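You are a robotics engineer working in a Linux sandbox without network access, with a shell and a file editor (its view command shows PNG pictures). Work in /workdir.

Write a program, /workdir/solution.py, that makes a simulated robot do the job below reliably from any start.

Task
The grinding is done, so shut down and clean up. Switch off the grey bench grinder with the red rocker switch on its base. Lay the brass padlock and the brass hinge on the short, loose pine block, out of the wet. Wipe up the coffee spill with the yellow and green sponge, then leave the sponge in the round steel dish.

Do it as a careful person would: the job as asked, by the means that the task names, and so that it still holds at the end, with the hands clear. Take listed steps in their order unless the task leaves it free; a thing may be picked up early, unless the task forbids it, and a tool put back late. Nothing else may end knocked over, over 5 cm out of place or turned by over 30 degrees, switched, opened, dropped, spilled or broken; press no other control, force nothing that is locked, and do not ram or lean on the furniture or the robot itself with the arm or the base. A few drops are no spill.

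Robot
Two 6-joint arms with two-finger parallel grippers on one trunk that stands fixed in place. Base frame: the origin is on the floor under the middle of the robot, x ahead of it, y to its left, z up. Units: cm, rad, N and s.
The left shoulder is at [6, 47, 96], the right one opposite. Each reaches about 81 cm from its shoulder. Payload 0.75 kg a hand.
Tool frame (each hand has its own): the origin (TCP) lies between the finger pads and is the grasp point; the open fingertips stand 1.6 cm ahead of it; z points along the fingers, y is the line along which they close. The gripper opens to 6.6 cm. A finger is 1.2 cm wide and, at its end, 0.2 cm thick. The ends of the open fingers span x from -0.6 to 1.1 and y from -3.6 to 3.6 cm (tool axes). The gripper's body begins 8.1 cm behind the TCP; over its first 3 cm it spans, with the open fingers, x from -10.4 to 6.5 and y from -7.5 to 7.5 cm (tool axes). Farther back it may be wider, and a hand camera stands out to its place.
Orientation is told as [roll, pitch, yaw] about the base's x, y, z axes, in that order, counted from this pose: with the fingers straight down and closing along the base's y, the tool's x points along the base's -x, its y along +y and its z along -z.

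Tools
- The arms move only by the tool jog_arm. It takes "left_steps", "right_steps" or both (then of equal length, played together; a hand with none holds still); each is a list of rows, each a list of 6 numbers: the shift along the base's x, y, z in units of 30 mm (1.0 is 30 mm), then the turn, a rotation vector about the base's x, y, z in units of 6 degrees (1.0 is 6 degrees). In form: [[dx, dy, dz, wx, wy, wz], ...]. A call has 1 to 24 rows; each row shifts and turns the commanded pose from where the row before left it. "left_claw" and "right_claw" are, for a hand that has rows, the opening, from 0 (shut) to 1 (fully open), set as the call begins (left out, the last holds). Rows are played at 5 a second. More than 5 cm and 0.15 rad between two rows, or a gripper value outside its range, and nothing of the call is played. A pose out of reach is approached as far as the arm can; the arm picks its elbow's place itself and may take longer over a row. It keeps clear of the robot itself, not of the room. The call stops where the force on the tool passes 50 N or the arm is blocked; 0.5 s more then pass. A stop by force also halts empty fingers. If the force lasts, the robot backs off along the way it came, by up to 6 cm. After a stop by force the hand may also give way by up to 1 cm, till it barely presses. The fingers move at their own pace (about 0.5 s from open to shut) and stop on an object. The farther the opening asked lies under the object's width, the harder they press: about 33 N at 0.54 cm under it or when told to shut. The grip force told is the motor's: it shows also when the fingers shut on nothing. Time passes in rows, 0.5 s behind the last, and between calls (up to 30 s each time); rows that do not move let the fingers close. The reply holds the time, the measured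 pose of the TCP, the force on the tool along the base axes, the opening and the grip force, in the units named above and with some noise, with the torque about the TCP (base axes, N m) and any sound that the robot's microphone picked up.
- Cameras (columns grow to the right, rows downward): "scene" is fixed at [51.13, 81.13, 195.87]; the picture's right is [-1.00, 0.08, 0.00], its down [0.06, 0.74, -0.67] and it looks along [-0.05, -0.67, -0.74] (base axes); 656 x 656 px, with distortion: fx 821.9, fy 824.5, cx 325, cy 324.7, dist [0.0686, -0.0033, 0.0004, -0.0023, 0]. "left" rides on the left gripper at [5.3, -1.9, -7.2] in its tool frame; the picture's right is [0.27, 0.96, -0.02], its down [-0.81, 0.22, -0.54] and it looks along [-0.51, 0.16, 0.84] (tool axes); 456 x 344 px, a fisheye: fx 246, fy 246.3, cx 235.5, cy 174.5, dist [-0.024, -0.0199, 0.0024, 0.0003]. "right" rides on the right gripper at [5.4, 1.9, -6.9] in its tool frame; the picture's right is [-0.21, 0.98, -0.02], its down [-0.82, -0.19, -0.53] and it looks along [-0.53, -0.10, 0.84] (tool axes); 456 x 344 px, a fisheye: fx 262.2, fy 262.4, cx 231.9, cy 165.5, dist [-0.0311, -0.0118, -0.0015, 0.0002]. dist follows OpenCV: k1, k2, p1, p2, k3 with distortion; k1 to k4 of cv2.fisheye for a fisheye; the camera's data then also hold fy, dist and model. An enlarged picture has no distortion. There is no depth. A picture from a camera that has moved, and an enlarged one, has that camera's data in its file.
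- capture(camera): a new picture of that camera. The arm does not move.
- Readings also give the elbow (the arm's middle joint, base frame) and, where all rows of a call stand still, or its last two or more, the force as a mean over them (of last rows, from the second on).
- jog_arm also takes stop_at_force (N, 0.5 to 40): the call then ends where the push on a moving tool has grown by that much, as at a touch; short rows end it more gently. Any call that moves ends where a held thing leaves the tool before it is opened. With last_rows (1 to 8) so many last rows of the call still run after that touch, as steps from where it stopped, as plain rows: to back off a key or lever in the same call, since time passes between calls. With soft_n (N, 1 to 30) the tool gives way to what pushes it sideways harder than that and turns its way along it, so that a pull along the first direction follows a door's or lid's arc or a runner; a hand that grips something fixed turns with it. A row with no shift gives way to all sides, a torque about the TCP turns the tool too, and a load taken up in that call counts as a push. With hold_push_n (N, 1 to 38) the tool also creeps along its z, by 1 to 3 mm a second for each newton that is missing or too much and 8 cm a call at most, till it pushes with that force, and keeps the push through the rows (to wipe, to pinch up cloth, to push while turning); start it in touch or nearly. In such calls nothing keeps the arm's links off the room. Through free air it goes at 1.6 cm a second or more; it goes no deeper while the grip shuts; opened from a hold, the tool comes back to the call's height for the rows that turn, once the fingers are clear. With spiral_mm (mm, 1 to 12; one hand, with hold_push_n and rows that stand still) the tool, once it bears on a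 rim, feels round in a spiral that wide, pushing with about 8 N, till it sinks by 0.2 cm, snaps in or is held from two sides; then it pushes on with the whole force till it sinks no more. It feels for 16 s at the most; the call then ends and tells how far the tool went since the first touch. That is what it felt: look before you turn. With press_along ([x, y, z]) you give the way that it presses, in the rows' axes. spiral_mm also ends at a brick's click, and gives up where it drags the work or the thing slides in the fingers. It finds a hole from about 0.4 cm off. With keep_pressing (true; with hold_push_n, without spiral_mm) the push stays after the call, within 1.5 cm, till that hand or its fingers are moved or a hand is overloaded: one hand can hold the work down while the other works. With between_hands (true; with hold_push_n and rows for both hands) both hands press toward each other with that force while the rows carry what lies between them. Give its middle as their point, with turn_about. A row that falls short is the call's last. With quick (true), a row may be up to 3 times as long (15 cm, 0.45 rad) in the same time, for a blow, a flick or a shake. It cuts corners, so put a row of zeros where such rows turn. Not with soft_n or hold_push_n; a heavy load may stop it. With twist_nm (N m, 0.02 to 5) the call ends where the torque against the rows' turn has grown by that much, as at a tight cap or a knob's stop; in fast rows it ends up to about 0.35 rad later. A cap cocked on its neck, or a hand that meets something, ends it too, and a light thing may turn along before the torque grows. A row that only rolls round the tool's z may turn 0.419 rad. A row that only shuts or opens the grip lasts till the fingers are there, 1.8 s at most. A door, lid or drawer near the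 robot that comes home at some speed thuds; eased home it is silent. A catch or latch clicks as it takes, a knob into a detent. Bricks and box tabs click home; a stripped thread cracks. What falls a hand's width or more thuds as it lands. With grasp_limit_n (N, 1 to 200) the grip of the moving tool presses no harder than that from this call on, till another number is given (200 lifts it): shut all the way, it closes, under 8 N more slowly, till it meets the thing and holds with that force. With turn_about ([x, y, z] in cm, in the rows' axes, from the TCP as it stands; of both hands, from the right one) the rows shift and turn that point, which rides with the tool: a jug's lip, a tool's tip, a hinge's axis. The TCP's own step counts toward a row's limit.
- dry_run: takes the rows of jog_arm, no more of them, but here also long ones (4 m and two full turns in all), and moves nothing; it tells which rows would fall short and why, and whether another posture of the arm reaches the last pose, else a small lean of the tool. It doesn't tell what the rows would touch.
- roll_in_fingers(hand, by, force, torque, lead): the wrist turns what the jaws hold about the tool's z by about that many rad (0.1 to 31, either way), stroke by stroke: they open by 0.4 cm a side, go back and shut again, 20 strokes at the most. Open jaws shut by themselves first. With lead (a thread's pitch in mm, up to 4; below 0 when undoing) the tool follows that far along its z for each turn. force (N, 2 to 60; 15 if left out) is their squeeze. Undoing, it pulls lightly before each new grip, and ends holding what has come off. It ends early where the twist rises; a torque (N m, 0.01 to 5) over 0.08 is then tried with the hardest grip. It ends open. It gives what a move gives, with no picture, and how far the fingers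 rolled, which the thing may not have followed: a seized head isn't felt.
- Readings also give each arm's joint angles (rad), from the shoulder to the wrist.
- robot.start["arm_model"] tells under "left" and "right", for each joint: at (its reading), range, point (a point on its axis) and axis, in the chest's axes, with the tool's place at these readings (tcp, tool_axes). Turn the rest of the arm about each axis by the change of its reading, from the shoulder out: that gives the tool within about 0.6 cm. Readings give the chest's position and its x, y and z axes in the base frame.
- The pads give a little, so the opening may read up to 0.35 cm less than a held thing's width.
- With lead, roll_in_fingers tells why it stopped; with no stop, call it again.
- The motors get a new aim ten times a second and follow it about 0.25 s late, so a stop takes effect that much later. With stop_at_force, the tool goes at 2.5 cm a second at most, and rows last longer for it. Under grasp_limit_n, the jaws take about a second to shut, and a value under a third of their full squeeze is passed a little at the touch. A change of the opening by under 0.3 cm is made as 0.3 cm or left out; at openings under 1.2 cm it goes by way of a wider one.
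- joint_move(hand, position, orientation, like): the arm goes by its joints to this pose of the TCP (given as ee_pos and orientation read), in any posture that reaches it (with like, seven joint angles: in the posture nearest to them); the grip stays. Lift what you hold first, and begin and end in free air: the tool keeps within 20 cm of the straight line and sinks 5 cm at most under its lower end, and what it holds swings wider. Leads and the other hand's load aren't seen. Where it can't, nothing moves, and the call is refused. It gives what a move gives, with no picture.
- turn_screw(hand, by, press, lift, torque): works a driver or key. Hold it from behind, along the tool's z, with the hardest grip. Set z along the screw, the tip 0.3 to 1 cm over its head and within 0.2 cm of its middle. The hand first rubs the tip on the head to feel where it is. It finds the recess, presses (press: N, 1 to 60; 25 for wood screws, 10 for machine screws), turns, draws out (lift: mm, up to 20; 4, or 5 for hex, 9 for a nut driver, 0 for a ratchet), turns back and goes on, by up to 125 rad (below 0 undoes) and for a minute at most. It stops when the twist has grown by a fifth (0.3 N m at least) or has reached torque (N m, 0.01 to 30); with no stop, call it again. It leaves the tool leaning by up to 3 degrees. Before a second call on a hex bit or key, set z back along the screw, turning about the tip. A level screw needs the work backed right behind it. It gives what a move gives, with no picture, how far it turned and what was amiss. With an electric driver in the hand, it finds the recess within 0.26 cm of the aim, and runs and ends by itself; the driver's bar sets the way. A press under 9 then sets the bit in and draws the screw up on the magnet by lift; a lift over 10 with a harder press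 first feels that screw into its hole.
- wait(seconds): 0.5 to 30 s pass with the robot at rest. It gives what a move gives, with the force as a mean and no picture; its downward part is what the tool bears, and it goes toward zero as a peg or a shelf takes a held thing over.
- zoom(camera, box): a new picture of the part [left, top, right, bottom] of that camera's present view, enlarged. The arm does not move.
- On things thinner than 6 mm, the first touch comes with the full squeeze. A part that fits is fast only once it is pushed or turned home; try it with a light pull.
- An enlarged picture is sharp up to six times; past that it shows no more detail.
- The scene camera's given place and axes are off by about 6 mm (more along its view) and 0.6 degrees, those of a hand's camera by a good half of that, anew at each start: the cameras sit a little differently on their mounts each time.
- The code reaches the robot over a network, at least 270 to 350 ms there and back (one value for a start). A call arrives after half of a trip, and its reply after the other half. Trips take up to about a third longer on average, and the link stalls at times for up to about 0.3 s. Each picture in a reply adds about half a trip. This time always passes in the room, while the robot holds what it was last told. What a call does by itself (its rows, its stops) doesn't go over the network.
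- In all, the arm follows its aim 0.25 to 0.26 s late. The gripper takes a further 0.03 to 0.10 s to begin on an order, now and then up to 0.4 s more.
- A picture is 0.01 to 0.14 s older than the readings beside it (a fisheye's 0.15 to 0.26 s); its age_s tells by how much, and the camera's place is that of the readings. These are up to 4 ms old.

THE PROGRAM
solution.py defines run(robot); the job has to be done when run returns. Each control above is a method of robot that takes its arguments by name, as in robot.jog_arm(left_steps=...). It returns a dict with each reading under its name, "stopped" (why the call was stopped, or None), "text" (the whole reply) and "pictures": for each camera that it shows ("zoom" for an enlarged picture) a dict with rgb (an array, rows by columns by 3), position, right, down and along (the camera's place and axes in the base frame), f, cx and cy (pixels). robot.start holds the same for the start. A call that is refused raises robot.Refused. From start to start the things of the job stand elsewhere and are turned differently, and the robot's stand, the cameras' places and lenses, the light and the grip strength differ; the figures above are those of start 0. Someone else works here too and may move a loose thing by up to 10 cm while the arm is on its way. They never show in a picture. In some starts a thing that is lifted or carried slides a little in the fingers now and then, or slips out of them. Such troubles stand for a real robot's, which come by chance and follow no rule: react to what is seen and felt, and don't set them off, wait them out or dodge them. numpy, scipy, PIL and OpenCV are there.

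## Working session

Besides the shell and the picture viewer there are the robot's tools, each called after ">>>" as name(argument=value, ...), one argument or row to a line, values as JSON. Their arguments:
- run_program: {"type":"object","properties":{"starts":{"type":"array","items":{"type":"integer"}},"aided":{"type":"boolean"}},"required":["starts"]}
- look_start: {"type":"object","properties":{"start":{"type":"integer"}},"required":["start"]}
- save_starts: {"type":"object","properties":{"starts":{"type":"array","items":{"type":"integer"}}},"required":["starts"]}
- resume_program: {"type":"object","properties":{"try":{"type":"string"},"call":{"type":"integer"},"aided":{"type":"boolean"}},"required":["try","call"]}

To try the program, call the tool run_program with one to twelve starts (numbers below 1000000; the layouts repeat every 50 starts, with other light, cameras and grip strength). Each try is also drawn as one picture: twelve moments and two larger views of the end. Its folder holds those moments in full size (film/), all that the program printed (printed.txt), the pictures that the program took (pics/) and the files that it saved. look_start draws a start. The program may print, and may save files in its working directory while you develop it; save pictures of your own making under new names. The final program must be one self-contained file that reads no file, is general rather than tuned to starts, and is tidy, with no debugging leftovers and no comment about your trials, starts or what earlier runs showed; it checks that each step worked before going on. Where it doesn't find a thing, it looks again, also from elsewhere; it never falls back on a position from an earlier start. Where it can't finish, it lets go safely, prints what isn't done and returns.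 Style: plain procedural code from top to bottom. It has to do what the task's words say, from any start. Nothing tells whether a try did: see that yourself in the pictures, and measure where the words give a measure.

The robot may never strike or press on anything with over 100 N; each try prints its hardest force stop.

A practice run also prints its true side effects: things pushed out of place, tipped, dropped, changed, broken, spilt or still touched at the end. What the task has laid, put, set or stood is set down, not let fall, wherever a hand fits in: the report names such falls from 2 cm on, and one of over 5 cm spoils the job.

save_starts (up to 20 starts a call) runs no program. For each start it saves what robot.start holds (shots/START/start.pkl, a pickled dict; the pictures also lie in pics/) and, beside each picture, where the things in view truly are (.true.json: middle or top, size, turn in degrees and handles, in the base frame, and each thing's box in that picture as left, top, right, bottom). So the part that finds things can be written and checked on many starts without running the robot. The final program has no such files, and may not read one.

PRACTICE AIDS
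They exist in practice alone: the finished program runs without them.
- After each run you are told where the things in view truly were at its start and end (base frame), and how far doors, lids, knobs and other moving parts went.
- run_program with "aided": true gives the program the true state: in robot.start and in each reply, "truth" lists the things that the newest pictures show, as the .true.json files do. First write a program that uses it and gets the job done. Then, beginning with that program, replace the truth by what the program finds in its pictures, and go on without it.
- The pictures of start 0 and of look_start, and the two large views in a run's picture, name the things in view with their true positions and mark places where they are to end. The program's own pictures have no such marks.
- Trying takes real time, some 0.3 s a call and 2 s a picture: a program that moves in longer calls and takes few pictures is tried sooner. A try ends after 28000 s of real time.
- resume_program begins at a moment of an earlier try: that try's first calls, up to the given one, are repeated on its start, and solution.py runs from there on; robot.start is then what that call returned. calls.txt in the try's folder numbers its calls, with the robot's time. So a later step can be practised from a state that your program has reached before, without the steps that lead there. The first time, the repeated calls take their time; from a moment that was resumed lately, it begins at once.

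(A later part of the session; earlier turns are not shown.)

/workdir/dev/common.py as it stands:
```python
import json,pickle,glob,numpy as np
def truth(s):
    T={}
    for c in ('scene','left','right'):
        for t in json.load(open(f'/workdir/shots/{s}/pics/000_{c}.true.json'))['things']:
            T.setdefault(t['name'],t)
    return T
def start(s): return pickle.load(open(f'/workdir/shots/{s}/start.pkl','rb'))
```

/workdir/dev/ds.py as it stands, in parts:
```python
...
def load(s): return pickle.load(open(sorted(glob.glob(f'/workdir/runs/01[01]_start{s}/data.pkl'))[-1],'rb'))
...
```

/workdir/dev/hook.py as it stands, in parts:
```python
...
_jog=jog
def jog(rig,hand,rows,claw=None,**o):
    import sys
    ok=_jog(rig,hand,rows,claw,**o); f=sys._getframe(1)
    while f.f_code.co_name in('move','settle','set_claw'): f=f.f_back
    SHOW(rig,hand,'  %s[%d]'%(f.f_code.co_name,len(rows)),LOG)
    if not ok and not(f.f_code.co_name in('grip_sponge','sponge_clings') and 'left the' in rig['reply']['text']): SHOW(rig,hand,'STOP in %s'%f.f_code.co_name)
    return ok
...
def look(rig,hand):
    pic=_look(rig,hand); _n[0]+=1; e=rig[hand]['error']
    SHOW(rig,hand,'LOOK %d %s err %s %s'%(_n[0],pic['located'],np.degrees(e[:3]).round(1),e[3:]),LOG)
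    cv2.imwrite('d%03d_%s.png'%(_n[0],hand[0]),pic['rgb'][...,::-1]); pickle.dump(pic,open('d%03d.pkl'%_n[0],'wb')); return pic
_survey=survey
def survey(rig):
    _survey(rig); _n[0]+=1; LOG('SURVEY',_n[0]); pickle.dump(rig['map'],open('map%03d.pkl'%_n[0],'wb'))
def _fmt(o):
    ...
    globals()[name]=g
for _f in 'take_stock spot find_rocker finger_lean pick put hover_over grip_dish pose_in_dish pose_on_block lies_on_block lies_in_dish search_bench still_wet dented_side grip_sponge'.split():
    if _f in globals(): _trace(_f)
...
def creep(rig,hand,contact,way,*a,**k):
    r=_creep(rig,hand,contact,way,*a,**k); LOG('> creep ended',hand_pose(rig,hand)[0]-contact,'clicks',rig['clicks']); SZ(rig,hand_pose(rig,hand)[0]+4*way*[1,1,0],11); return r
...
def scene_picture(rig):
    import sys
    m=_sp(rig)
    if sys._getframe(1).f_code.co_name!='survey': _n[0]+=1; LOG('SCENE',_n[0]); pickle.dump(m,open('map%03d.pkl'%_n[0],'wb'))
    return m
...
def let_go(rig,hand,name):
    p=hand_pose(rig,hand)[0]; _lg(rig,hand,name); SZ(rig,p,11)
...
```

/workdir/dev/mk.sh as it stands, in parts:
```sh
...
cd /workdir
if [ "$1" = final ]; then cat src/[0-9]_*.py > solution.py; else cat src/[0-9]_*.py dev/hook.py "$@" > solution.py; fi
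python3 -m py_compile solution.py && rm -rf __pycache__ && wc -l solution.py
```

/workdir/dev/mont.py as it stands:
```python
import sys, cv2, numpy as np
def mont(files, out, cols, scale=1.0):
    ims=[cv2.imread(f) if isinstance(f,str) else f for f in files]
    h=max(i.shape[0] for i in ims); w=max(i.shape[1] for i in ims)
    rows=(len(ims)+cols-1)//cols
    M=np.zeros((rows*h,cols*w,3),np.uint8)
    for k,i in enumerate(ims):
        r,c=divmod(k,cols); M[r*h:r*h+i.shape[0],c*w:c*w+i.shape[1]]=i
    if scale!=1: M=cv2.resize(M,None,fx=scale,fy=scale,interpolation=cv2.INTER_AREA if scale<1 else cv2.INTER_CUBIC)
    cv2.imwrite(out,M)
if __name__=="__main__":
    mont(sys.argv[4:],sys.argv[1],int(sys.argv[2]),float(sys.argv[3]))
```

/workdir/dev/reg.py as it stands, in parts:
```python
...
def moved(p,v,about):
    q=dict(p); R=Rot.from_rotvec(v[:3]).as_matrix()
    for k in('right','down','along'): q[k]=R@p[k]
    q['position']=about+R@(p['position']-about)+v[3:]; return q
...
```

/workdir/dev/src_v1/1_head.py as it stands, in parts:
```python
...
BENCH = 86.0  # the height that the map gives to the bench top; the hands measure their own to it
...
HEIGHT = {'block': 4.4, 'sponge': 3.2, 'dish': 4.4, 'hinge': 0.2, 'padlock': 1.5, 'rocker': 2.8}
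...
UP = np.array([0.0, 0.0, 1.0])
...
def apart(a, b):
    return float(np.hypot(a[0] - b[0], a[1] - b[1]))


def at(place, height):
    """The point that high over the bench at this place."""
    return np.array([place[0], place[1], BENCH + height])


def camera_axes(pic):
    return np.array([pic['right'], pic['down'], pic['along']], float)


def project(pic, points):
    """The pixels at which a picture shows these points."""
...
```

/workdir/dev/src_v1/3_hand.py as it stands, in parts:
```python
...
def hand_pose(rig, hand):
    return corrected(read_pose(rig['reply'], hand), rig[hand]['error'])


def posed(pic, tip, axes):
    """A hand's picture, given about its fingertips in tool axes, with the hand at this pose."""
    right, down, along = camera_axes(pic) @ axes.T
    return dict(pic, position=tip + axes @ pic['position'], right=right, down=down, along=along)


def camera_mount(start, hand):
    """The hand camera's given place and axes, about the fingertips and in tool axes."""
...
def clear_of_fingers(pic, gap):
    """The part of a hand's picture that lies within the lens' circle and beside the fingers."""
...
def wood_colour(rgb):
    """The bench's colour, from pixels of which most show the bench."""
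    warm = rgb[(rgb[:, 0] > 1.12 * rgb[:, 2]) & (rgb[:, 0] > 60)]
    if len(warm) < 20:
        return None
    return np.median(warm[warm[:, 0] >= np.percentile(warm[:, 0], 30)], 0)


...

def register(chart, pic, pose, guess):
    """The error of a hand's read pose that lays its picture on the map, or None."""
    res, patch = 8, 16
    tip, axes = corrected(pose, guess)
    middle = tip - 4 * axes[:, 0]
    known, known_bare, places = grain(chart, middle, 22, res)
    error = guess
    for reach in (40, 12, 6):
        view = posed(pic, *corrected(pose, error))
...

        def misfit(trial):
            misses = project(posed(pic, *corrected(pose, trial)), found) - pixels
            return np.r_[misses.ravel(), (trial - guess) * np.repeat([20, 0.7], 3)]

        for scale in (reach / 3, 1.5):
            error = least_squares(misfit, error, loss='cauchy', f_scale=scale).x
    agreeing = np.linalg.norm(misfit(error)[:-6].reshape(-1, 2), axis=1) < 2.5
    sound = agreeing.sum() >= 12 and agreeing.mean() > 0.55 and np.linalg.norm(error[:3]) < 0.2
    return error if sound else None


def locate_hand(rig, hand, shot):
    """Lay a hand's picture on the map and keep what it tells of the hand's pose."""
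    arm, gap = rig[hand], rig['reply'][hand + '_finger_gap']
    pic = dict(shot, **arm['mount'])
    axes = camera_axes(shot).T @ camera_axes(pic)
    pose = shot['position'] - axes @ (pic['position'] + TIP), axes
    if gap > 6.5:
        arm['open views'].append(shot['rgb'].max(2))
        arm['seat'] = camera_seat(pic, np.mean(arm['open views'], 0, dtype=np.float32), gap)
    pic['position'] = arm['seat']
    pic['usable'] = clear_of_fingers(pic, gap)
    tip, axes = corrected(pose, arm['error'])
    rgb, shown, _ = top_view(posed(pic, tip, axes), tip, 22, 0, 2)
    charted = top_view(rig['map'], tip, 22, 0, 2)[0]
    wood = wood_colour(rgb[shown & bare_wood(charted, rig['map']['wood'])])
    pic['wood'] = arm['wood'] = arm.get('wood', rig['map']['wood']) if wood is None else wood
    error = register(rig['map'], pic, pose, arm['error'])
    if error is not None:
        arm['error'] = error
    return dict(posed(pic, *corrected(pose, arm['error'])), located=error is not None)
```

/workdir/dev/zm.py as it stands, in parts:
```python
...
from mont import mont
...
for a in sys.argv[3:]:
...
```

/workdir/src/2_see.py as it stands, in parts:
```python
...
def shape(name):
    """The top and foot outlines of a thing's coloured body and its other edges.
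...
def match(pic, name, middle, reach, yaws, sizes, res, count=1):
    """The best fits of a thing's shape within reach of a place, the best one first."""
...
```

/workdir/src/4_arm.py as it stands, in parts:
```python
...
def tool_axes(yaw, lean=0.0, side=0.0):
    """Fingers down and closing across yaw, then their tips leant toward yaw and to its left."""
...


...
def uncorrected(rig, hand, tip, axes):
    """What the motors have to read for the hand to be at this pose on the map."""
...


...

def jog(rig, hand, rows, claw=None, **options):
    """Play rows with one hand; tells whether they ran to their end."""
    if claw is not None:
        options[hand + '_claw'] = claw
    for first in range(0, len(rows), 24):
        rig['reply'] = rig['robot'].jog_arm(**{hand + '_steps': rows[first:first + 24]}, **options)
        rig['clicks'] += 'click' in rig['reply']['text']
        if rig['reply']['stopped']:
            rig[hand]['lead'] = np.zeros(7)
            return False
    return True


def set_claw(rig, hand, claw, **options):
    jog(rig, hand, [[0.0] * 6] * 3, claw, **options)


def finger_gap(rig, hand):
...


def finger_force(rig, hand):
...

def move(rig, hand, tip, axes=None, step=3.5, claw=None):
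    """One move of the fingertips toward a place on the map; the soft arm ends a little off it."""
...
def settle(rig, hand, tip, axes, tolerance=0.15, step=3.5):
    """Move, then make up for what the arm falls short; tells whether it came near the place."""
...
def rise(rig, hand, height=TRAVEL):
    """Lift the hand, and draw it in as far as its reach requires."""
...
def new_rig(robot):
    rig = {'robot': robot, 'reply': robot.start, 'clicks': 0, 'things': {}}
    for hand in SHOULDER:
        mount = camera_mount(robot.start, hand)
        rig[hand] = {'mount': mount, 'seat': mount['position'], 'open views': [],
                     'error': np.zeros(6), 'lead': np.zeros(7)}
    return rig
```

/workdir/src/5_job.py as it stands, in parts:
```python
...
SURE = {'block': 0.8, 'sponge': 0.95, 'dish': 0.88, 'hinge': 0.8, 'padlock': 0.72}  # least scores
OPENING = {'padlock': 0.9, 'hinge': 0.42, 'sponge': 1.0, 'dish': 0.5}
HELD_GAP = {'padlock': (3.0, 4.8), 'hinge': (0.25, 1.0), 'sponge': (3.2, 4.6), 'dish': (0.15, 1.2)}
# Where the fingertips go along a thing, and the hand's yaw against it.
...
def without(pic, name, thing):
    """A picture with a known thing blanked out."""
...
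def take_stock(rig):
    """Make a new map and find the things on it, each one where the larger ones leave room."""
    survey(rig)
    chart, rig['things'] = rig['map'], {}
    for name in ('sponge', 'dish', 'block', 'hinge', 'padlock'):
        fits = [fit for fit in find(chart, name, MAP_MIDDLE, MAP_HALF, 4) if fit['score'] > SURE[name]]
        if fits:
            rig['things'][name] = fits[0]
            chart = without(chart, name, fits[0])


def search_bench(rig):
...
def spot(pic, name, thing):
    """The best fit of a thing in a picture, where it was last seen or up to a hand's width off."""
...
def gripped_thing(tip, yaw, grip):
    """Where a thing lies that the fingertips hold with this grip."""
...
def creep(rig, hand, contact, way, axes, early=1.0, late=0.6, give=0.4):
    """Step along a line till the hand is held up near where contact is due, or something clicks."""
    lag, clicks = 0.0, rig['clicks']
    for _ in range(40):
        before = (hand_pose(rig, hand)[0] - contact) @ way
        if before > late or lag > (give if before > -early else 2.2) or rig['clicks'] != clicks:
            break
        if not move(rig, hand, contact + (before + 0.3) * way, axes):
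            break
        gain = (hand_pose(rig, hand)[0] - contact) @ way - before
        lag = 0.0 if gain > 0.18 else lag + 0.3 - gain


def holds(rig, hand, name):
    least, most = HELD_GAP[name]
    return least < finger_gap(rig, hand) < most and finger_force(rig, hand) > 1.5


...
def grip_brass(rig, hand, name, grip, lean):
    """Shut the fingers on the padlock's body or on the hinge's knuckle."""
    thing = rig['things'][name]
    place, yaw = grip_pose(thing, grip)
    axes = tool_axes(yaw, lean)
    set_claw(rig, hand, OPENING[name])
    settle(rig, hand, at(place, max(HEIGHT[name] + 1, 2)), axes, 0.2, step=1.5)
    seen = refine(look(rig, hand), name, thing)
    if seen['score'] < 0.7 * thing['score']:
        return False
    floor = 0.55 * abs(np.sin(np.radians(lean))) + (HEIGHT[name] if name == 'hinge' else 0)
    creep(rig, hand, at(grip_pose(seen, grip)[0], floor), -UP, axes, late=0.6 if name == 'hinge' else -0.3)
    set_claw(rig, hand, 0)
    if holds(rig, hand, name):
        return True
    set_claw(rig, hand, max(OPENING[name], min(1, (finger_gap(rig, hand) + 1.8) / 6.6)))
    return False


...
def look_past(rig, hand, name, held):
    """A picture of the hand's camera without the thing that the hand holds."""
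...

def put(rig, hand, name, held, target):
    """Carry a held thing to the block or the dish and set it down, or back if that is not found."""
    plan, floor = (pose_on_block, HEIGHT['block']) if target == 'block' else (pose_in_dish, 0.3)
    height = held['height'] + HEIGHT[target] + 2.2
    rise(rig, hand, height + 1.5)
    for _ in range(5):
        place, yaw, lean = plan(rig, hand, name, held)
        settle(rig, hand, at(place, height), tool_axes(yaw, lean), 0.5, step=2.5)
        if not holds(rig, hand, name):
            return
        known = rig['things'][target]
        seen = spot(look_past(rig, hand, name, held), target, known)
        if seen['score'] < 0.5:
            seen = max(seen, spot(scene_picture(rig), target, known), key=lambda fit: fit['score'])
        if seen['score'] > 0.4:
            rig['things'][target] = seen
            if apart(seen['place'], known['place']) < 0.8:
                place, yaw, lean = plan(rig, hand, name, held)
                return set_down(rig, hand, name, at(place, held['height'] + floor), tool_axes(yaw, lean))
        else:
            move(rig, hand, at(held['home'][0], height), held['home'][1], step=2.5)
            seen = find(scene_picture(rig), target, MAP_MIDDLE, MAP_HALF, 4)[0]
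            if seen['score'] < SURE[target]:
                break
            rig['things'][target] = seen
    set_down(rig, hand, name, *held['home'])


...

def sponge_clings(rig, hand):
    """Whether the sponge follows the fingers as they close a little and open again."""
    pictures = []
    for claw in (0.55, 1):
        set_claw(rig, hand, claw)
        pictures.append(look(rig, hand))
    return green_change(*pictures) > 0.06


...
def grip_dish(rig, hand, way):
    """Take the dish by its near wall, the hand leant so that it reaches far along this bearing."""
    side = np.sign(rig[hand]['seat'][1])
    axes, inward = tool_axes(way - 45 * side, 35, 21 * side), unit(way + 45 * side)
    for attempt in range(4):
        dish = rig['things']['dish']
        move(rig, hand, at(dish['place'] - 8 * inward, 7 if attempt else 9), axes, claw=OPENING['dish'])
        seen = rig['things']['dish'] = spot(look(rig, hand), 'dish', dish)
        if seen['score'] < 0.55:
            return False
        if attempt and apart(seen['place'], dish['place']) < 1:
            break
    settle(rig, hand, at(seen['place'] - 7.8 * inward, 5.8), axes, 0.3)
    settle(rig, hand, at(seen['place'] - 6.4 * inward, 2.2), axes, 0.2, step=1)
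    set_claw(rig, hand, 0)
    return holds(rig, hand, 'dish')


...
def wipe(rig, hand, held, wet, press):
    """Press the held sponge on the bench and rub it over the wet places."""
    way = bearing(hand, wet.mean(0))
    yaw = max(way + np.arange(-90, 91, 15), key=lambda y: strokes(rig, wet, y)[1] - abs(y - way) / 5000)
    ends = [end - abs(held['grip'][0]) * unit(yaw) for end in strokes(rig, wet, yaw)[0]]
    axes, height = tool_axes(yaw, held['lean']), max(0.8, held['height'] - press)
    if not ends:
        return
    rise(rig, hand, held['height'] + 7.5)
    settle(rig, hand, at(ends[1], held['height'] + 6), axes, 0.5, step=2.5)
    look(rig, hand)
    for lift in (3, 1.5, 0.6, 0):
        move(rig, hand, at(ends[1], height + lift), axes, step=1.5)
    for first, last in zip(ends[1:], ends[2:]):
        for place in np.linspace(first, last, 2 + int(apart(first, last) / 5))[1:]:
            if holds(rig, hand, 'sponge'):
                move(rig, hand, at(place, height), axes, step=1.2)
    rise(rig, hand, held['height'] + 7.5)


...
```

```bash
cd /workdir && cat > dev/t20.py <<'E'
exec(open('/workdir/dev/ds.py').read())
from common import *
st=start(25); hand='left'
base=dict(st['pictures'][hand],**camera_mount(st,hand))
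def dense(l): return np.concatenate([np.linspace(a,b,2+int(4*np.linalg.norm(a-b)))[1:] for a,b in zip(l,l[1:])])
def share(name,target,lean,H,back,side,turn):
    gap={'padlock':4.1,'hinge':0.6,'sponge':3.7}[name]; hh={'padlock':.35,'hinge':.5,'sponge':1.3}[name]
    grip=(-1.2,0) if name=='sponge' else (0,0)
    tip=at((-back,side),HEIGHT[target]+hh+H); axes=tool_axes(0,lean)
    pic=posed(dict(base,usable=clear_of_fingers(base,gap)),tip,axes)
    pic=without(pic,name,gripped_thing(tip-hh*UP,0,grip))
    R=Rotation.from_euler('z',turn,degrees=True).as_matrix()
    P=dense(shape(target)[0])@R.T+at((0,0),0)
    px=project(pic,P).astype(np.float32)[None]
    return cv2.remap(pic['usable'],px,None,cv2.INTER_NEAREST).mean()
for name,target in(('padlock','block'),('hinge','block'),('sponge','dish')):
  for lean in (0,20,35):
    for turn in ((0,90) if target=='block' else (0,)):
        print(name,'lean',lean,'turn',turn,end=': ')
        for H in (2.2,4,6,9):
            b=max((share(name,target,lean,H,back,side,turn),back,side) for back in range(-10,15,2) for side in (-12,-8,-4,0,4,8,12))
            print('H%.0f %.2f best %.2f@%d,%d |'%(H,share(name,target,lean,H,0,0,turn),*b),end=' ')
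        print()
E
python3 dev/t20.py
```

```text
padlock lean 0 turn 0: H2 0.44 best 0.74@14,-4 | H4 0.45 best 0.66@4,0 | H6 0.26 best 0.63@4,0 | H9 0.30 best 0.70@0,-12 | 
padlock lean 0 turn 90: H2 0.46 best 0.66@2,0 | H4 0.50 best 0.64@-2,-12 | H6 0.52 best 0.77@-2,-12 | H9 0.60 best 0.88@-2,-12 | 
padlock lean 20 turn 0: H2 0.31 best 0.69@4,0 | H4 0.29 best 0.61@6,0 | H6 0.31 best 0.63@4,-12 | H9 0.36 best 0.75@4,-12 | 
padlock lean 20 turn 90: H2 0.44 best 0.65@4,0 | H4 0.51 best 0.66@0,-12 | H6 0.51 best 0.79@2,-12 | H9 0.62 best 0.91@2,-12 | 
padlock lean 35 turn 0: H2 0.34 best 0.53@8,0 | H4 0.36 best 0.63@6,-12 | H6 0.39 best 0.76@6,-12 | H9 0.49 best 0.89@6,-12 | 
padlock lean 35 turn 90: H2 0.54 best 0.65@2,-4 | H4 0.55 best 0.77@2,-8 | H6 0.64 best 0.88@4,-12 | H9 0.52 best 1.00@6,0 | 
hinge lean 0 turn 0: H2 0.32 best 0.55@4,-12 | H4 0.23 best 0.61@2,-12 | H6 0.06 best 0.71@0,-12 | H9 0.07 best 0.72@4,12 | 
hinge lean 0 turn 90: H2 0.58 best 0.65@2,-12 | H4 0.62 best 0.67@0,-8 | H6 0.64 best 0.78@0,-12 | H9 0.45 best 0.77@-2,-12 | 
hinge lean 20 turn 0: H2 0.25 best 0.56@6,-12 | H4 0.08 best 0.65@4,-12 | H6 0.09 best 0.79@4,-12 | H9 0.10 best 0.87@10,12 | 
hinge lean 20 turn 90: H2 0.58 best 0.60@4,-12 | H4 0.54 best 0.76@2,0 | H6 0.44 best 0.74@2,-12 | H9 0.25 best 0.77@2,-12 | 
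hinge lean 35 turn 0: H2 0.20 best 0.70@6,-12 | H4 0.14 best 0.82@6,-12 | H6 0.16 best 0.97@14,12 | H9 0.20 best 0.71@6,-12 | 
hinge lean 35 turn 90: H2 0.56 best 0.77@2,0 | H4 0.46 best 0.75@4,0 | H6 0.28 best 0.74@4,-12 | H9 0.50 best 0.75@4,-12 | 
sponge lean 0 turn 0: H2 0.37 best 0.48@2,-12 | H4 0.27 best 0.49@2,-12 | H6 0.28 best 0.59@0,-12 | H9 0.18 best 0.62@0,-12 | 
sponge lean 20 turn 0: H2 0.32 best 0.50@4,-12 | H4 0.26 best 0.55@2,-8 | H6 0.22 best 0.56@4,-12 | H9 0.18 best 0.60@4,-12 | 
sponge lean 35 turn 0: H2 0.33 best 0.51@6,-12 | H4 0.28 best 0.54@6,-12 | H6 0.22 best 0.57@4,-8 | H9 0.19 best 0.63@6,-12 | 
```

```bash
cd /workdir && cat > dev/t21.py <<'E'
import re,glob,numpy as np
np.set_printoptions(precision=2,suppress=True,linewidth=170)
D=[];M=[];nf=0
for f in sorted(glob.glob('/workdir/runs/0[123]*/log.txt')):
    E={'l':[],'r':[]}
    for l in open(f):
        m=re.match(r'LOOK (\d+) (True|False) err \[(.*?)\] \[(.*?)\] t\d+ (l|r)',l)
        if m and m[2]=='True': E[m[5]].append([int(m[1])]+[float(x) for x in (m[3]+' '+m[4]).split()])
        elif m: nf+=1
    for h,e in E.items():
        if len(e)>3:
            e=np.array(e); med=np.median(e[:,1:],0); M.append(med); d=e[:,1:]-med
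            for n,x in zip(e[:,0],d):
                D.append([np.linalg.norm(x[:3]),np.linalg.norm(x[3:])])
                if D[-1][0]>2.2 or D[-1][1]>1.2: print(f.split('/')[-2],int(n),x)
D=np.array(D);M=np.array(M);print(len(D),nf,np.percentile(D,[50,90,99,100],axis=0).T); print(M.mean(0),M.std(0),abs(M).max(0))
E
python3 dev/t21.py
```

```text
014_start3 14 [ 2.6  -0.4   0.6  -0.61  0.38 -0.2 ]
016_start3 21 [ 2.2  -0.1   0.7  -0.53  0.34 -0.21]
017_start10 5 [-0.55  2.3   0.15 -0.61  0.3  -0.59]
023_start19 66 [-0.3  -1.6  -0.2  -1.26 -0.49  0.38]
024_start39 105 [ 2.15  0.4   1.    0.31  0.36 -0.4 ]
024_start39 106 [ 2.05  0.3   1.    0.28  0.39 -0.4 ]
024_start39 107 [ 1.95  0.5   0.9   0.25  0.39 -0.42]
024_start39 109 [ 2.25  0.4   0.9   0.33  0.37 -0.4 ]
024_start39 118 [ 1.95  0.5   0.9   0.33  0.37 -0.4 ]
028_start33 26 [-1.8  -2.2  -2.3  -0.2   0.66 -0.36]
028_start33 29 [-1.4  -1.2  -1.4  -0.11  0.29 -0.04]
028_start33 35 [-0.6  -1.7   0.8   0.61 -0.79 -0.83]
030_start19 6 [ 1.3   1.35 -1.85 -0.04  0.35  0.35]
030_start19 9 [-3.   -2.85 -1.85  0.22 -1.12 -0.64]
030_start19 18 [ 1.3   0.15  0.05 -0.12  1.23 -0.26]
030_start25 38 [-2.6   3.8  -4.    0.13  0.73  0.89]
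030_start25 40 [-2.    5.3  -5.3   1.17  4.86  1.39]
030_start26 14 [ 0.8  -2.   -1.1   0.22  0.43 -0.05]
030_start26 21 [ 1.4   0.6  -0.2   0.35  1.11  0.37]
030_start26 23 [ 1.6   0.   -0.7   0.38  1.18  0.12]
030_start39 14 [ 0.4   2.5   0.3  -0.43  0.62 -0.21]
030_start39 18 [ 0.6   2.7   0.5  -0.53  0.54 -0.41]
030_start39 19 [ 0.7   2.7   0.5  -0.48  0.39 -0.3 ]
030_start39 20 [ 0.6   2.4   0.   -0.41  0.38 -0.31]
030_start39 28 [-1.9  -0.9  -0.7   0.26 -0.26 -0.01]
2079 52 [[0.3  1.   2.18 7.76]
 [0.12 0.52 0.87 5.19]]
[ 0.23 -0.62  0.85 -0.02  0.69  0.37] [2.37 1.38 1.99 0.63 1.26 0.47] [4.8  3.65 6.3  1.33 3.92 1.64]
```

```bash
cd /workdir && cat > dev/t22.py <<'E'
exec(open('/workdir/dev/ds.py').read())
import re
src=open('/workdir/src/3_hand.py').read()
src=src[src.index('def register'):src.index('def locate_hand')].replace('return error if sound else None','return error,agreeing.sum(),agreeing.mean()').replace('[20, 0.7]','W').replace('return None','return None,0,0')
exec(src)
from common import *
for s in map(int,sys.argv[1:]):
    R='/workdir/runs/030_start%d/'%s; st=start(s); prev={}
    for l in open(R+'log.txt'):
        if l.startswith('SURVEY'): chart=pickle.load(open(R+'map%03d.pkl'%int(l.split()[1]),'rb'))
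        m=re.match(r'LOOK (\d+) (True|False) err \[(.*?)\] \[(.*?)\] t\d+ (l|r) \[(.*?)\] r\S+ ylS \[(.*?)\]',l)
        if not m: continue
        f=lambda x:np.array(x.split(),float)
        e=np.r_[np.radians(f(m[3])),f(m[4])]; tip=f(m[6])+BENCH*UP; axes=tool_axes(*f(m[7]))
        p=pickle.load(open(R+'d%03d.pkl'%int(m[1]),'rb'))
        r,d,a=camera_axes(p)@axes; pic=dict(p,position=(p['position']-tip)@axes,right=r,down=d,along=a)
        pose=uncorrected({'h':{'error':e}},'h',tip,axes)
        if m[5] in prev:
            o=[]
            for W in ([20,.7],[150,5]):
                e2,n,mean=register(chart,pic,pose,prev[m[5]])
                o.append('%3d %.2f %s'%(n,mean,'-' if e2 is None else np.r_[np.degrees(e2[:3]),e2[3:]].round(1)))
            if n>=12 and mean>.55: prev[m[5]]=e2
            if n<70: print(s,m[1],m[5],'z%.0f'%(tip[2]-BENCH),*o,sep=' | ')
        else: prev[m[5]]=e; print(s,'first',m[5],np.r_[np.degrees(e[:3]),e[3:]].round(1))
E
(python3 dev/t22.py 25 & python3 dev/t22.py 19 > /tmp/a & python3 dev/t22.py 26 > /tmp/b & python3 dev/t22.py 39 > /tmp/c; wait; cat /tmp/a /tmp/b /tmp/c)
```

```text
25 first r [ 0.7 -0.2 -0.4  0.9 -0.4 -0.3]
25 | 6 | r | z2 |  25 0.96 [ 0.4 -1.  -0.6  1.3 -0.5 -0.7] |  26 1.00 [ 0.7 -0.8 -0.5  1.3 -0.4 -0.7]
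25 first l [-0.6 -0.3  1.7  0.3 -0.7 -0.7]
25 | 19 | l | z6 |   0 0.00 - |   0 0.00 -
25 | 21 | l | z7 |   0 0.00 - |   0 0.00 -
25 | 23 | l | z7 |  60 0.97 [-1.3  0.1  1.3  0.8 -0.3 -0.6] |  61 0.95 [-1.4 -0.2  1.5  0.7 -0.4 -0.7]
25 | 25 | l | z7 |  46 1.00 [-1.2 -0.1  1.5  0.7 -0.5 -0.7] |  46 1.00 [-1.2 -0.1  1.5  0.7 -0.5 -0.7]
25 | 27 | l | z8 |  63 0.94 [-1.4  0.   1.4  0.7 -0.4 -0.6] |  64 0.96 [-1.4 -0.   1.4  0.7 -0.4 -0.6]
25 | 36 | l | z6 |   0 0.00 - |   0 0.00 -
25 | 38 | l | z8 |   0 0.00 - |  12 1.00 [-0.7 -0.3  1.4  0.7 -0.6 -0.8]
25 | 40 | l | z7 |  32 0.97 [-1.5  0.2  1.1  0.8 -0.3 -0.7] |  32 0.97 [-1.4 -0.1  1.4  0.7 -0.4 -0.7]
25 | 42 | l | z7 |   0 0.00 - |   0 0.00 -
25 | 51 | l | z7 |  61 1.00 [-1.2  0.5  1.6  0.8 -0.5 -0.6] |  60 1.00 [-1.3  0.1  1.9  0.7 -0.6 -0.6]
25 | 58 | r | z1 |  56 0.93 [ 0.4  0.2 -0.5  1.3 -0.6 -0.6] |  56 0.93 [ 0.4  0.2 -0.5  1.4 -0.6 -0.6]
25 | 59 | r | z1 |  51 0.89 [ 0.5  0.3 -0.3  1.3 -0.6 -0.6] |  52 0.90 [ 0.5  0.3 -0.4  1.3 -0.6 -0.6]
25 | 60 | r | z2 |  48 0.92 [ 0.4  0.5 -0.3  1.  -0.8 -0.2] |  50 0.94 [ 0.4  0.5 -0.3  1.1 -0.8 -0.2]
25 | 65 | l | z22 |  19 0.95 [-0.7 -1.5  1.   0.1 -0.7 -0.8] |  18 0.90 [-0.8 -0.5  1.6  0.2 -0.7 -0.4]
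25 | 66 | l | z22 |   0 0.00 - |   0 0.00 -
25 | 71 | r | z9 |   0 0.00 - |   0 0.00 -
25 | 72 | r | z9 |   0 0.00 - |   0 0.00 -
25 | 73 | r | z5 |   0 0.00 - |   0 0.00 -
25 | 74 | r | z2 |   0 0.00 - |   0 0.00 -
25 | 76 | r | z9 |   0 0.00 - |   0 0.00 -
25 | 77 | r | z9 |   0 0.00 - |   0 0.00 -
25 | 78 | r | z9 |   0 0.00 - |   0 0.00 -
25 | 79 | r | z6 |   0 0.00 - |   0 0.00 -
25 | 80 | r | z2 |   0 0.00 - |   0 0.00 -
19 first r [ 0.7 -0.2  1.   0.4  2.8  0.8]
19 | 3 | r | z7 |  56 0.84 [0.1 0.  0.1 0.5 2.5 0.8] |  52 0.83 [ 0.4 -0.1  0.4  0.4  2.4  0.8]
19 | 4 | r | z4 |   0 0.00 - |   0 0.00 -
19 first l [-1.3  5.   1.2  1.   1.9  1.1]
19 | 9 | l | z22 |  62 0.97 [-5.4  0.7  1.2  1.2  0.3  0.1] |  63 0.97 [-4.8  0.6  1.3  1.1  0.1  0.3]
19 | 10 | l | z22 |   0 0.00 - |   0 0.00 -
19 | 27 | l | z7 |  55 0.98 [-1.   3.8  3.6  1.   2.6  0.6] |  55 0.98 [-1.   3.9  3.7  1.   2.6  0.6]
19 | 34 | r | z2 |  36 0.88 [0.6 0.5 0.4 0.8 2.9 1.1] |  39 0.95 [0.6 0.5 0.4 0.8 2.9 1.1]
19 | 35 | r | z1 |  56 0.98 [0.7 0.4 0.5 0.7 2.9 1.1] |  56 0.98 [0.7 0.4 0.4 0.8 2.9 1.1]
19 | 36 | r | z1 |  52 1.00 [0.8 0.4 0.6 0.7 2.8 1.1] |  49 0.98 [0.8 0.5 0.5 0.7 2.9 1.1]
19 | 39 | r | z8 |  35 1.00 [ 0.7 -0.6  1.1 -0.1  2.2  1.1] |  33 0.97 [ 0.7 -0.1  1.2 -0.   2.2  1.2]
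19 | 42 | r | z5 |   0 0.00 - |   0 0.00 -
19 | 43 | r | z5 |   0 0.00 - |   0 0.00 -
26 first l [-0.1 -1.8  0.7 -0.7 -0.8  0.8]
26 | 5 | l | z7 |  64 0.98 [-0.6 -2.2 -0.3 -0.6 -1.1  1.1] |  64 0.98 [-0.6 -2.3 -0.4 -0.6 -1.1  1.1]
26 | 6 | l | z2 |   7 0.70 [-10.    1.3  14.3   2.3  -2.6   4.5] |   4 0.40 [-0.4 -2.3  0.8 -0.6 -9.3  5. ]
26 | 14 | l | z8 |  31 0.89 [ 1.  -2.5 -0.8 -0.6 -0.4  1.3] |  31 0.86 [ 1.3 -2.1 -0.2 -0.3 -0.4  1.1]
26 | 16 | l | z7 |  11 0.52 [ 0.3  2.3  0.4 -0.3  2.8 -0.7] |  19 0.86 [-2.  -2.1  1.5 -0.4  3.1  0.6]
26 | 23 | l | z2 |  42 0.95 [ 2.  -0.8 -0.3 -0.3  0.6  1. ] |  40 0.98 [ 1.9 -0.7 -0.2 -0.3  0.6  1.1]
26 | 25 | l | z8 |  57 0.97 [ 1.4 -1.8 -0.1 -0.1  0.1  0.8] |  55 0.93 [ 1.5 -1.7 -0.2 -0.   0.1  0.8]
26 | 32 | l | z1 |  53 0.78 [ 0.6 -0.8  0.9 -0.8 -0.5  0.3] |  53 0.79 [ 0.6 -0.8  0.9 -0.8 -0.5  0.3]
26 | 33 | l | z1 |  59 0.87 [ 0.5 -0.8  1.3 -0.9 -0.6  0.3] |  60 0.90 [ 0.6 -0.8  1.3 -0.9 -0.6  0.4]
26 | 34 | l | z1 |  60 0.94 [ 0.4 -0.7  1.4 -0.9 -0.5  0.4] |  60 0.95 [ 0.4 -0.7  1.4 -0.9 -0.5  0.4]
26 | 39 | l | z4 |  52 1.00 [-0.3 -1.9  0.3 -0.7 -0.8  0.9] |  51 1.00 [-0.4 -1.8  0.2 -0.7 -0.8  0.9]
26 | 40 | l | z4 |  46 1.00 [-0.4 -1.7  0.2 -0.7 -0.9  0.9] |  46 1.00 [-0.4 -1.8  0.2 -0.7 -0.8  0.9]
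39 first l [ 1.8 -2.   1.4  0.8  0.5  0.4]
39 | 5 | l | z7 |  39 0.75 [ 1.2 -2.7 -0.4  0.9  0.4  0.2] |  40 0.74 [ 1.2 -2.6 -0.4  0.9  0.4  0.2]
39 | 6 | l | z2 |   0 0.00 - |   0 0.00 -
39 | 20 | l | z2 |  51 0.94 [ 2.7  0.6  0.7  0.5  0.9 -0. ] |  51 0.94 [2.8 0.7 0.8 0.5 0.9 0. ]
39 | 28 | l | z2 |  69 0.95 [ 0.2 -2.7 -0.   1.2  0.3  0.3] |  69 0.93 [ 0.2 -2.7 -0.   1.2  0.3  0.3]
39 | 29 | l | z1 |  69 0.97 [ 0.2 -2.8  0.   1.1  0.4  0.3] |  69 0.97 [ 0.2 -2.8  0.   1.1  0.4  0.3]
39 | 30 | l | z1 |  68 0.96 [ 0.4 -2.8  0.1  1.1  0.4  0.3] |  68 0.96 [ 0.4 -2.8  0.1  1.1  0.4  0.3]
```

```bash
cd /workdir && sed -n 4,48p runs/030_start39/log.txt | cut -c1-175; python3 dev/zm.py 420 3 '030_start39@4,5,6,7,8' '030_start26@7'
```

```text
> take_stock -> {spo={pla=[44.5 14.8 86. ] yaw=171.30 siz=1.00 sco=1.62} dis={pla=[62.9 37.5 86. ] yaw=0 siz=1.00 sco=1.45} blo={pla=[32.6 50.6 86. ] yaw=60.00 siz=0.98 sco=1.
> find_rocker -> [84.  23.3 88.8]
  sight_rocker[24] t24 l [63.27 29.72  9.75] r59.8 ylS [-17.   24.1   0.1] W54.8 F [-22.   5.  -4.] gap 6.59 0.0 
LOOK 2 True err [ 1.8 -2.   1.4] [0.81 0.53 0.38] t24 l [64.08 30.25 10.13] r60.4 ylS [-15.6  25.5   2.4] W54.8 F [-22.   5.  -4.] gap 6.59 0.0 
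> find_rocker -> [84.3 23.3 88.8]
  sight_rocker[4] t27 l [72.56 26.86  6.92] r69.5 ylS [-16.7  39.7  -0.1] W57.4 F [-27.   7.  -2.] gap 6.59 0.0 
LOOK 3 True err [ 1.2 -1.8  1.1] [0.66 0.32 0.4 ] t27 l [72.41 26.65  6.94] r69.5 ylS [-17.   39.7  -0.6] W57.4 F [-27.   7.  -2.] gap 6.59 0.0 
> find_rocker -> [84.8 23.3 88.8]
> finger_lean left -> None
  grip_dish[10] t30 l [59.28 44.48  9.7 ] r53.3 ylS [ 29.3  35.6 -19.6] W42.8 F [18. -4.  0.] gap 3.3 0.2 
LOOK 4 True err [ 1.4 -2.5 -0. ] [0.82 0.25 0.37] t30 l [59.44 44.41  9.66] r53.5 ylS [ 27.9  36.4 -19.8] W42.8 F [18. -4.  0.] gap 3.3 0.2 
> spot dish -> {pla=[62.5 37.5 86. ] yaw=0.00 siz=0.98 sco=0.69}
  grip_dish[3] t33 l [58.67 44.71  7.44] r52.7 ylS [ 28.1  35.3 -21.2] W41.3 F [ 4. -2.  6.] gap 3.3 0.0 
LOOK 5 True err [ 1.2 -2.8 -0.5] [0.91 0.46 0.16] t33 l [58.76 44.91  7.23] r52.8 ylS [ 27.6  35.5 -21.5] W41.3 F [ 4. -2.  6.] gap 3.3 0.0 
> spot dish -> {pla=[62.2 37.8 86. ] yaw=0.00 siz=0.96 sco=0.73}
  grip_dish[2] t35 l [58.47 44.77  5.71] r52.5 ylS [ 28.4  34.9 -21. ] W40.8 F [4. 1. 6.] gap 3.3 0.0 
  grip_dish[5] t37 l [59.15 43.37  2.02] r53.3 ylS [ 28.1  35.  -20.7] W40.6 F [1. 1. 6.] gap 3.3 0.1 
  grip_dish[3] t38 l [59.22 43.16  2.11] r53.4 ylS [ 28.4  35.  -21.2] W40.6 F [-2. -1.  3.] gap 0.31 22.0 
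> grip_dish left -> True
  slide_dish[5] t40 l [61.   41.45  2.08] r55.3 ylS [ 28.5  35.1 -20.9] W42.6 F [-16.   6.   0.] gap 0.31 21.9 
  slide_dish[4] t42 l [62.71 38.99  2.11] r57.3 ylS [ 28.4  34.9 -21. ] W44.7 F [-18.   6.   0.] gap 0.31 21.5 
  slide_dish[4] t44 l [64.8  37.06  2.07] r59.6 ylS [ 28.2  35.2 -21. ] W47.0 F [-19.   6.   2.] gap 0.31 21.9 
  slide_dish[4] t45 l [66.55 35.01  2.05] r61.7 ylS [ 28.6  35.1 -21.2] W49.1 F [-20.   8.   3.] gap 0.31 22.2 
  slide_dish[4] t47 l [68.25 32.83  2.07] r63.8 ylS [ 28.6  35.  -21.2] W51.4 F [-20.   9.   2.] gap 0.31 22.0 
  slide_dish[4] t49 l [70.19 30.69  2.06] r66.2 ylS [ 28.4  34.9 -21.3] W53.8 F [-23.  10.   3.] gap 0.31 21.9 
  slide_dish[4] t50 l [72.   28.73  2.04] r68.5 ylS [ 28.5  34.9 -21.3] W56.1 F [-26.  11.   4.] gap 0.31 21.9 
LOOK 6 False err [ 1.2 -2.8 -0.5] [0.91 0.46 0.16] t50 l [72.   28.73  2.04] r68.5 ylS [ 28.5  34.9 -21.3] W56.1 F [-26.  11.   4.] gap 0.31 21.9 
  creep[2] t52 l [72.25 28.55  2.04] r68.8 ylS [ 28.4  35.1 -20.9] W56.4 F [-26.  11.   3.] gap 0.29 21.7 
  creep[2] t53 l [72.43 28.42  2.05] r69.0 ylS [ 27.8  34.8 -21.2] W56.6 F [-28.  10.   2.] gap 0.29 22.3 
  creep[2] t55 l [72.67 28.44  2.04] r69.2 ylS [ 28.4  34.9 -21.3] W56.8 F [-30.   9.   1.] gap 0.29 22.1 
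  creep[2] t56 l [72.93 28.5   2.03] r69.4 ylS [ 28.5  34.8 -21.4] W57.1 F [-29.   8.   1.] gap 0.29 21.8 
  creep[2] t57 l [73.18 28.59  2.02] r69.7 ylS [ 28.5  35.  -21.3] W57.2 F [-30.   9.   2.] gap 0.29 21.7 
  creep[2] t58 l [73.58 28.8   2.03] r70.0 ylS [ 28.1  35.1 -20.7] W57.6 F [-31.   9.  -0.] gap 0.29 21.9 
  creep[2] t60 l [73.78 28.84  2.05] r70.2 ylS [ 28.5  34.9 -21.1] W57.8 F [-29.   8.   1.] gap 0.29 21.9 
  creep[2] t61 l [74.1  28.73  2.03] r70.5 ylS [ 28.6  34.9 -21. ] W58.2 F [-32.  11.  -1.] gap 0.29 21.6 
  creep[2] t62 l [74.4  28.68  2.03] r70.8 ylS [ 28.3  35.  -21.3] W58.3 F [-33.  10.   0.] gap 0.29 21.6 
  creep[2] t64 l [74.71 28.65  2.01] r71.1 ylS [ 28.5  35.  -21.4] W58.6 F [-34.  10.  -1.] gap 0.29 21.4 ['heard: click']
> creep ended [ 0.3  -0.02 -0.1 ] clicks 1
  slide_dish[4] t66 l [73.25 28.89  2.02] r69.7 ylS [ 29.1  34.7 -21.4] W57.3 F [ 32. -11.  -2.] gap 0.29 21.4 
  slide_dish[3] t67 l [71.39 28.71  2.04] r67.9 ylS [ 28.9  34.7 -21. ] W55.7 F [ 29. -10.  -3.] gap 0.29 21.8 
  slide_dish[4] t69 l [69.37 30.56  2.06] r65.5 ylS [ 27.8  34.9 -21.1] W53.1 F [ 25. -10.  -4.] gap 0.29 22.2 
  slide_dish[4] t70 l [67.95 33.03  2.1 ] r63.5 ylS [ 28.5  34.8 -21.1] W51.1 F [24. -7. -4.] gap 0.29 21.2 
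  slide_dish[4] t72 l [66.19 34.83  2.24] r61.4 ylS [ 28.4  34.9 -21.2] W48.9 F [22. -7. -5.] gap 0.29 21.7 
  slide_dish[4] t74 l [64.37 37.01  2.14] r59.2 ylS [ 28.2  35.1 -21.2] W46.6 F [18. -5. -6.] gap 0.29 21.5 
  slide_dish[4] t76 l [62.74 38.95  2.33] r57.3 ylS [ 28.7  34.9 -21.5] W44.7 F [19. -5. -5.] gap 0.29 22.6 
```

View /workdir/dev/m1.png

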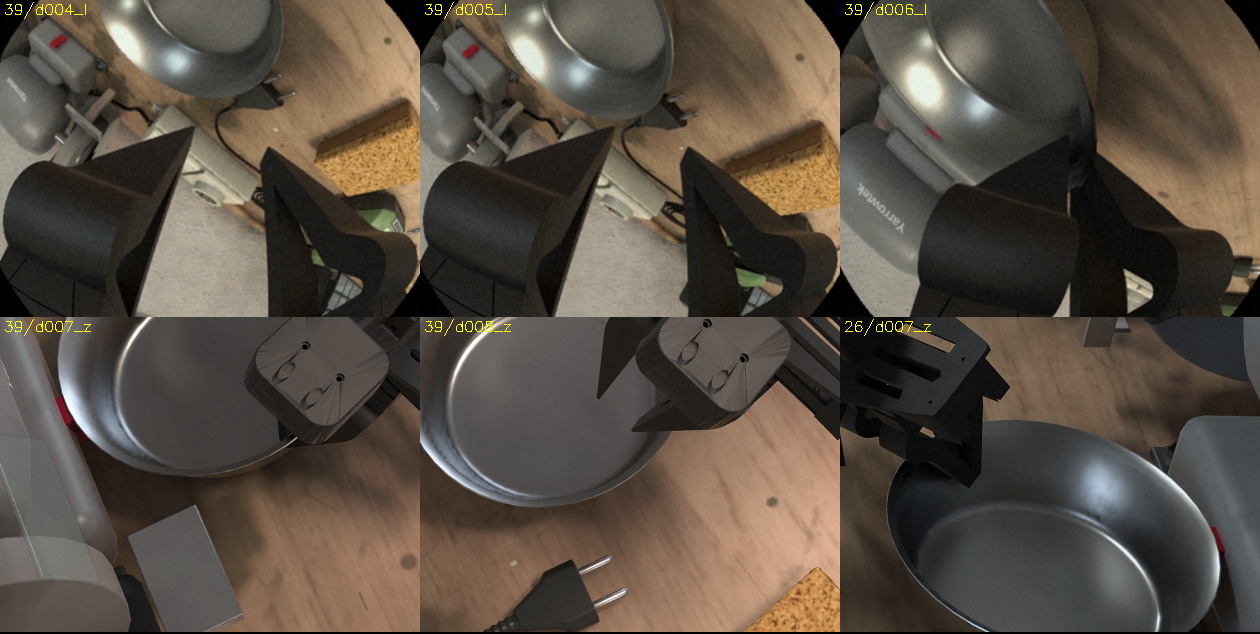

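```bash
cd /workdir && cp -r src dev/src_v2 && python3 - <<'E'
import re
def sub(path,a,b,n=1):
    s=open(path).read(); assert s.count(a)>=1,(path,a); assert n==0 or s.count(a)==n,(a,s.count(a)); open(path,'w').write(s.replace(a,b))
H,A,J='src/3_hand.py','src/4_arm.py','src/5_job.py'
sub(H,'np.repeat([20, 0.7], 3)','np.repeat([150, 5], 3)')
sub(H,'''    sound = agreeing.sum() >= 12 and agreeing.mean() > 0.55 and np.linalg.norm(error[:3]) < 0.2
    return error if sound else None''','''    needed = min(40, 12 + np.linalg.norm((error - guess) * np.repeat([250, 10], 3)))
    sound = agreeing.sum() >= needed and agreeing.mean() > 0.55 and np.linalg.norm(error[:3]) < 0.2
    return error if sound else None''')
sub(H,"register(rig['map'], pic","register(rig['bare map'], pic")
sub(A,'''def set_claw(rig, hand, claw, **options):
    jog(rig, hand, [[0.0] * 6] * 3, claw, **options)
''','''def set_claw(rig, hand, claw):
    for _ in range(3):
        if jog(rig, hand, [[0.0] * 6] * 3, claw):
            break
''')
sub(A,'''def jog(rig, hand, rows, claw=None, **options):
    """Play rows with one hand; tells whether they ran to their end."""
    if claw is not None:
        options[hand + '_claw'] = claw
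''','''def jog(rig, hand, rows, claw=None):
    """Play rows with one hand; tells whether they ran to their end."""
    options = {} if claw is None else {hand + '_claw': claw}
''')
sub(J,'''            chart = without(chart, name, fits[0])
''','''            chart = without(chart, name, fits[0])
    rig['bare map'] = chart
''')
sub(J,'''def holds(rig, hand, name):
    least, most = HELD_GAP[name]
    return least < finger_gap(rig, hand) < most and finger_force(rig, hand) > 1.5
''','''def holds(rig, hand):
    return finger_gap(rig, hand) > 0.12 and finger_force(rig, hand) > 1.5


def holds_well(rig, hand, name):
    least, most = HELD_GAP[name]
    return holds(rig, hand) and least < finger_gap(rig, hand) < most
''')
sub(J,"'hinge': (0.25, 1.0), 'sponge': (3.2, 4.6), 'dish'","'hinge': (0.25, 1.0), 'dish'")
sub(J,"'hinge': 0.42, 'sponge': 1.0, 'dish'","'hinge': 0.42, 'dish'")
sub(J,'''    set_claw(rig, hand, 0)
    if holds(rig, hand, name):''','''    set_claw(rig, hand, 0)
    if holds_well(rig, hand, name):''')
sub(J,'''    set_claw(rig, hand, 0)
    return holds(rig, hand, 'dish')''','''    set_claw(rig, hand, 0)
    return holds_well(rig, hand, 'dish')''')
sub(J,"holds(rig, hand, 'dish')","holds(rig, hand)",0)
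sub(J,"holds(rig, hand, 'sponge')","holds(rig, hand)",0)
sub(J,'''    """Step along a line till the hand is held up near where contact is due, or something clicks."""''',
 '''    """Step along a line till something clicks or holds the hand up; tells whether it was held up."""''')
sub(J,'''        lag = 0.0 if gain > 0.18 else lag + 0.3 - gain
''','''        lag = 0.0 if gain > 0.18 else lag + 0.3 - gain
    return lag > 0
''')
sub(J,"        if seen['score'] < 0.55:\n","        if seen['score'] < (0.35 if apart(seen['place'], dish['place']) < 1.5 else 0.55):\n")
s=open(J).read()
a=s.index('def put(rig'); b=s.index('def sponge_clings')
s=s[:a]+'''def target_stayed(rig, hand, name, held, target):
    """Whether the block or the dish under the hand still lies where it did; notes it if it moved."""
    known = rig['things'][target]
    fits = [spot(pic, target, known) for pic in (look_past(rig, hand, name, held), scene_picture(rig))]
    best = max(fits, key=lambda fit: fit['score'])
    if best['score'] > SURE[target] and apart(best['place'], known['place']) > 0.8:
        rig['things'][target] = best
        rig['bare map'] = without(rig['bare map'], target, best)
        return False
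    return any(fit['score'] > 0.4 and apart(fit['place'], known['place']) < 0.8 for fit in fits)


def put(rig, hand, name, held, target):
    """Carry a held thing to the block or the dish and set it down, or back if that is not found."""
    plan, floor = (pose_on_block, HEIGHT['block']) if target == 'block' else (pose_in_dish, 0.3)
    height = held['height'] + HEIGHT[target] + 2.2
    for _ in range(4):
        known = rig['things'][target]
        place, yaw, lean = plan(rig, hand, name, held)
        rise(rig, hand, height + 1.5)
        if holds(rig, hand):
            settle(rig, hand, at(place, height), tool_axes(yaw, lean), 0.5, step=2.5)
        if not holds(rig, hand):
            return
        stayed = target_stayed(rig, hand, name, held, target)
        if rig['things'][target] is not known:
            continue
        # A place that the arm hides is trusted once a clear view has shown the thing there again.
        if stayed or any(apart(known['place'], hidden) < 0.8 for hidden in rig['hidden'][name]):
            if set_down(rig, hand, name, at(place, held['height'] + floor), tool_axes(yaw, lean)):
                return let_go(rig, hand, name)
        rig['hidden'][name].append(known['place'])
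        rise(rig, hand, height + 1)
        move(rig, hand, at(held['home'][0], height), held['home'][1], step=2.5)
        rig['things'][target] = spot(scene_picture(rig), target, known)
        if rig['things'][target]['score'] < SURE[target]:
            break
    set_down(rig, hand, name, *held['home'])
    let_go(rig, hand, name)


def set_down(rig, hand, name, tip, axes):
    """Lower a held thing to where it should rest; tells whether something bears it there."""
    settle(rig, hand, at(tip, hand_pose(rig, hand)[0][2] - BENCH), axes, 0.3, step=2.5)
    move(rig, hand, tip + 1.8 * UP, axes, step=1.2)
    soft = name == 'sponge'
    return creep(rig, hand, tip, -UP, axes, early=1.4, late=0.1 if soft else 1.2) or soft


'''+s[b:]
open(J,'w').write(s)
sub(A,"'clicks': 0, 'things': {}}","'clicks': 0, 'things': {},\n           'hidden': {'padlock': [], 'hinge': [], 'sponge': []}}")
sub('dev/hook.py',"def jog(rig,hand,rows,claw=None,**o):","def jog(rig,hand,rows,claw=None):")
sub('dev/hook.py',"claw,**o); f=","claw); f=")
sub('dev/hook.py',"dented_side grip_sponge","target_stayed set_down grip_sponge")
E
cat >> dev/hook.py <<'E'
_ts=target_stayed
def target_stayed(*a):
    r=_ts(*a); print('T%d'%r,end=' '); return r
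_pk=pick
def pick(rig,hand,name):
    r=_pk(rig,hand,name); print('%s:%s%s'%(hand[0],name[:3],'' if r else ' FAIL'),end=' '); return r
_gd=grip_dish
def grip_dish(*a):
    r=_gd(*a); print('dish%d'%r,end=' '); return r
E
dev/mk.sh
```

```text
1327 solution.py
```

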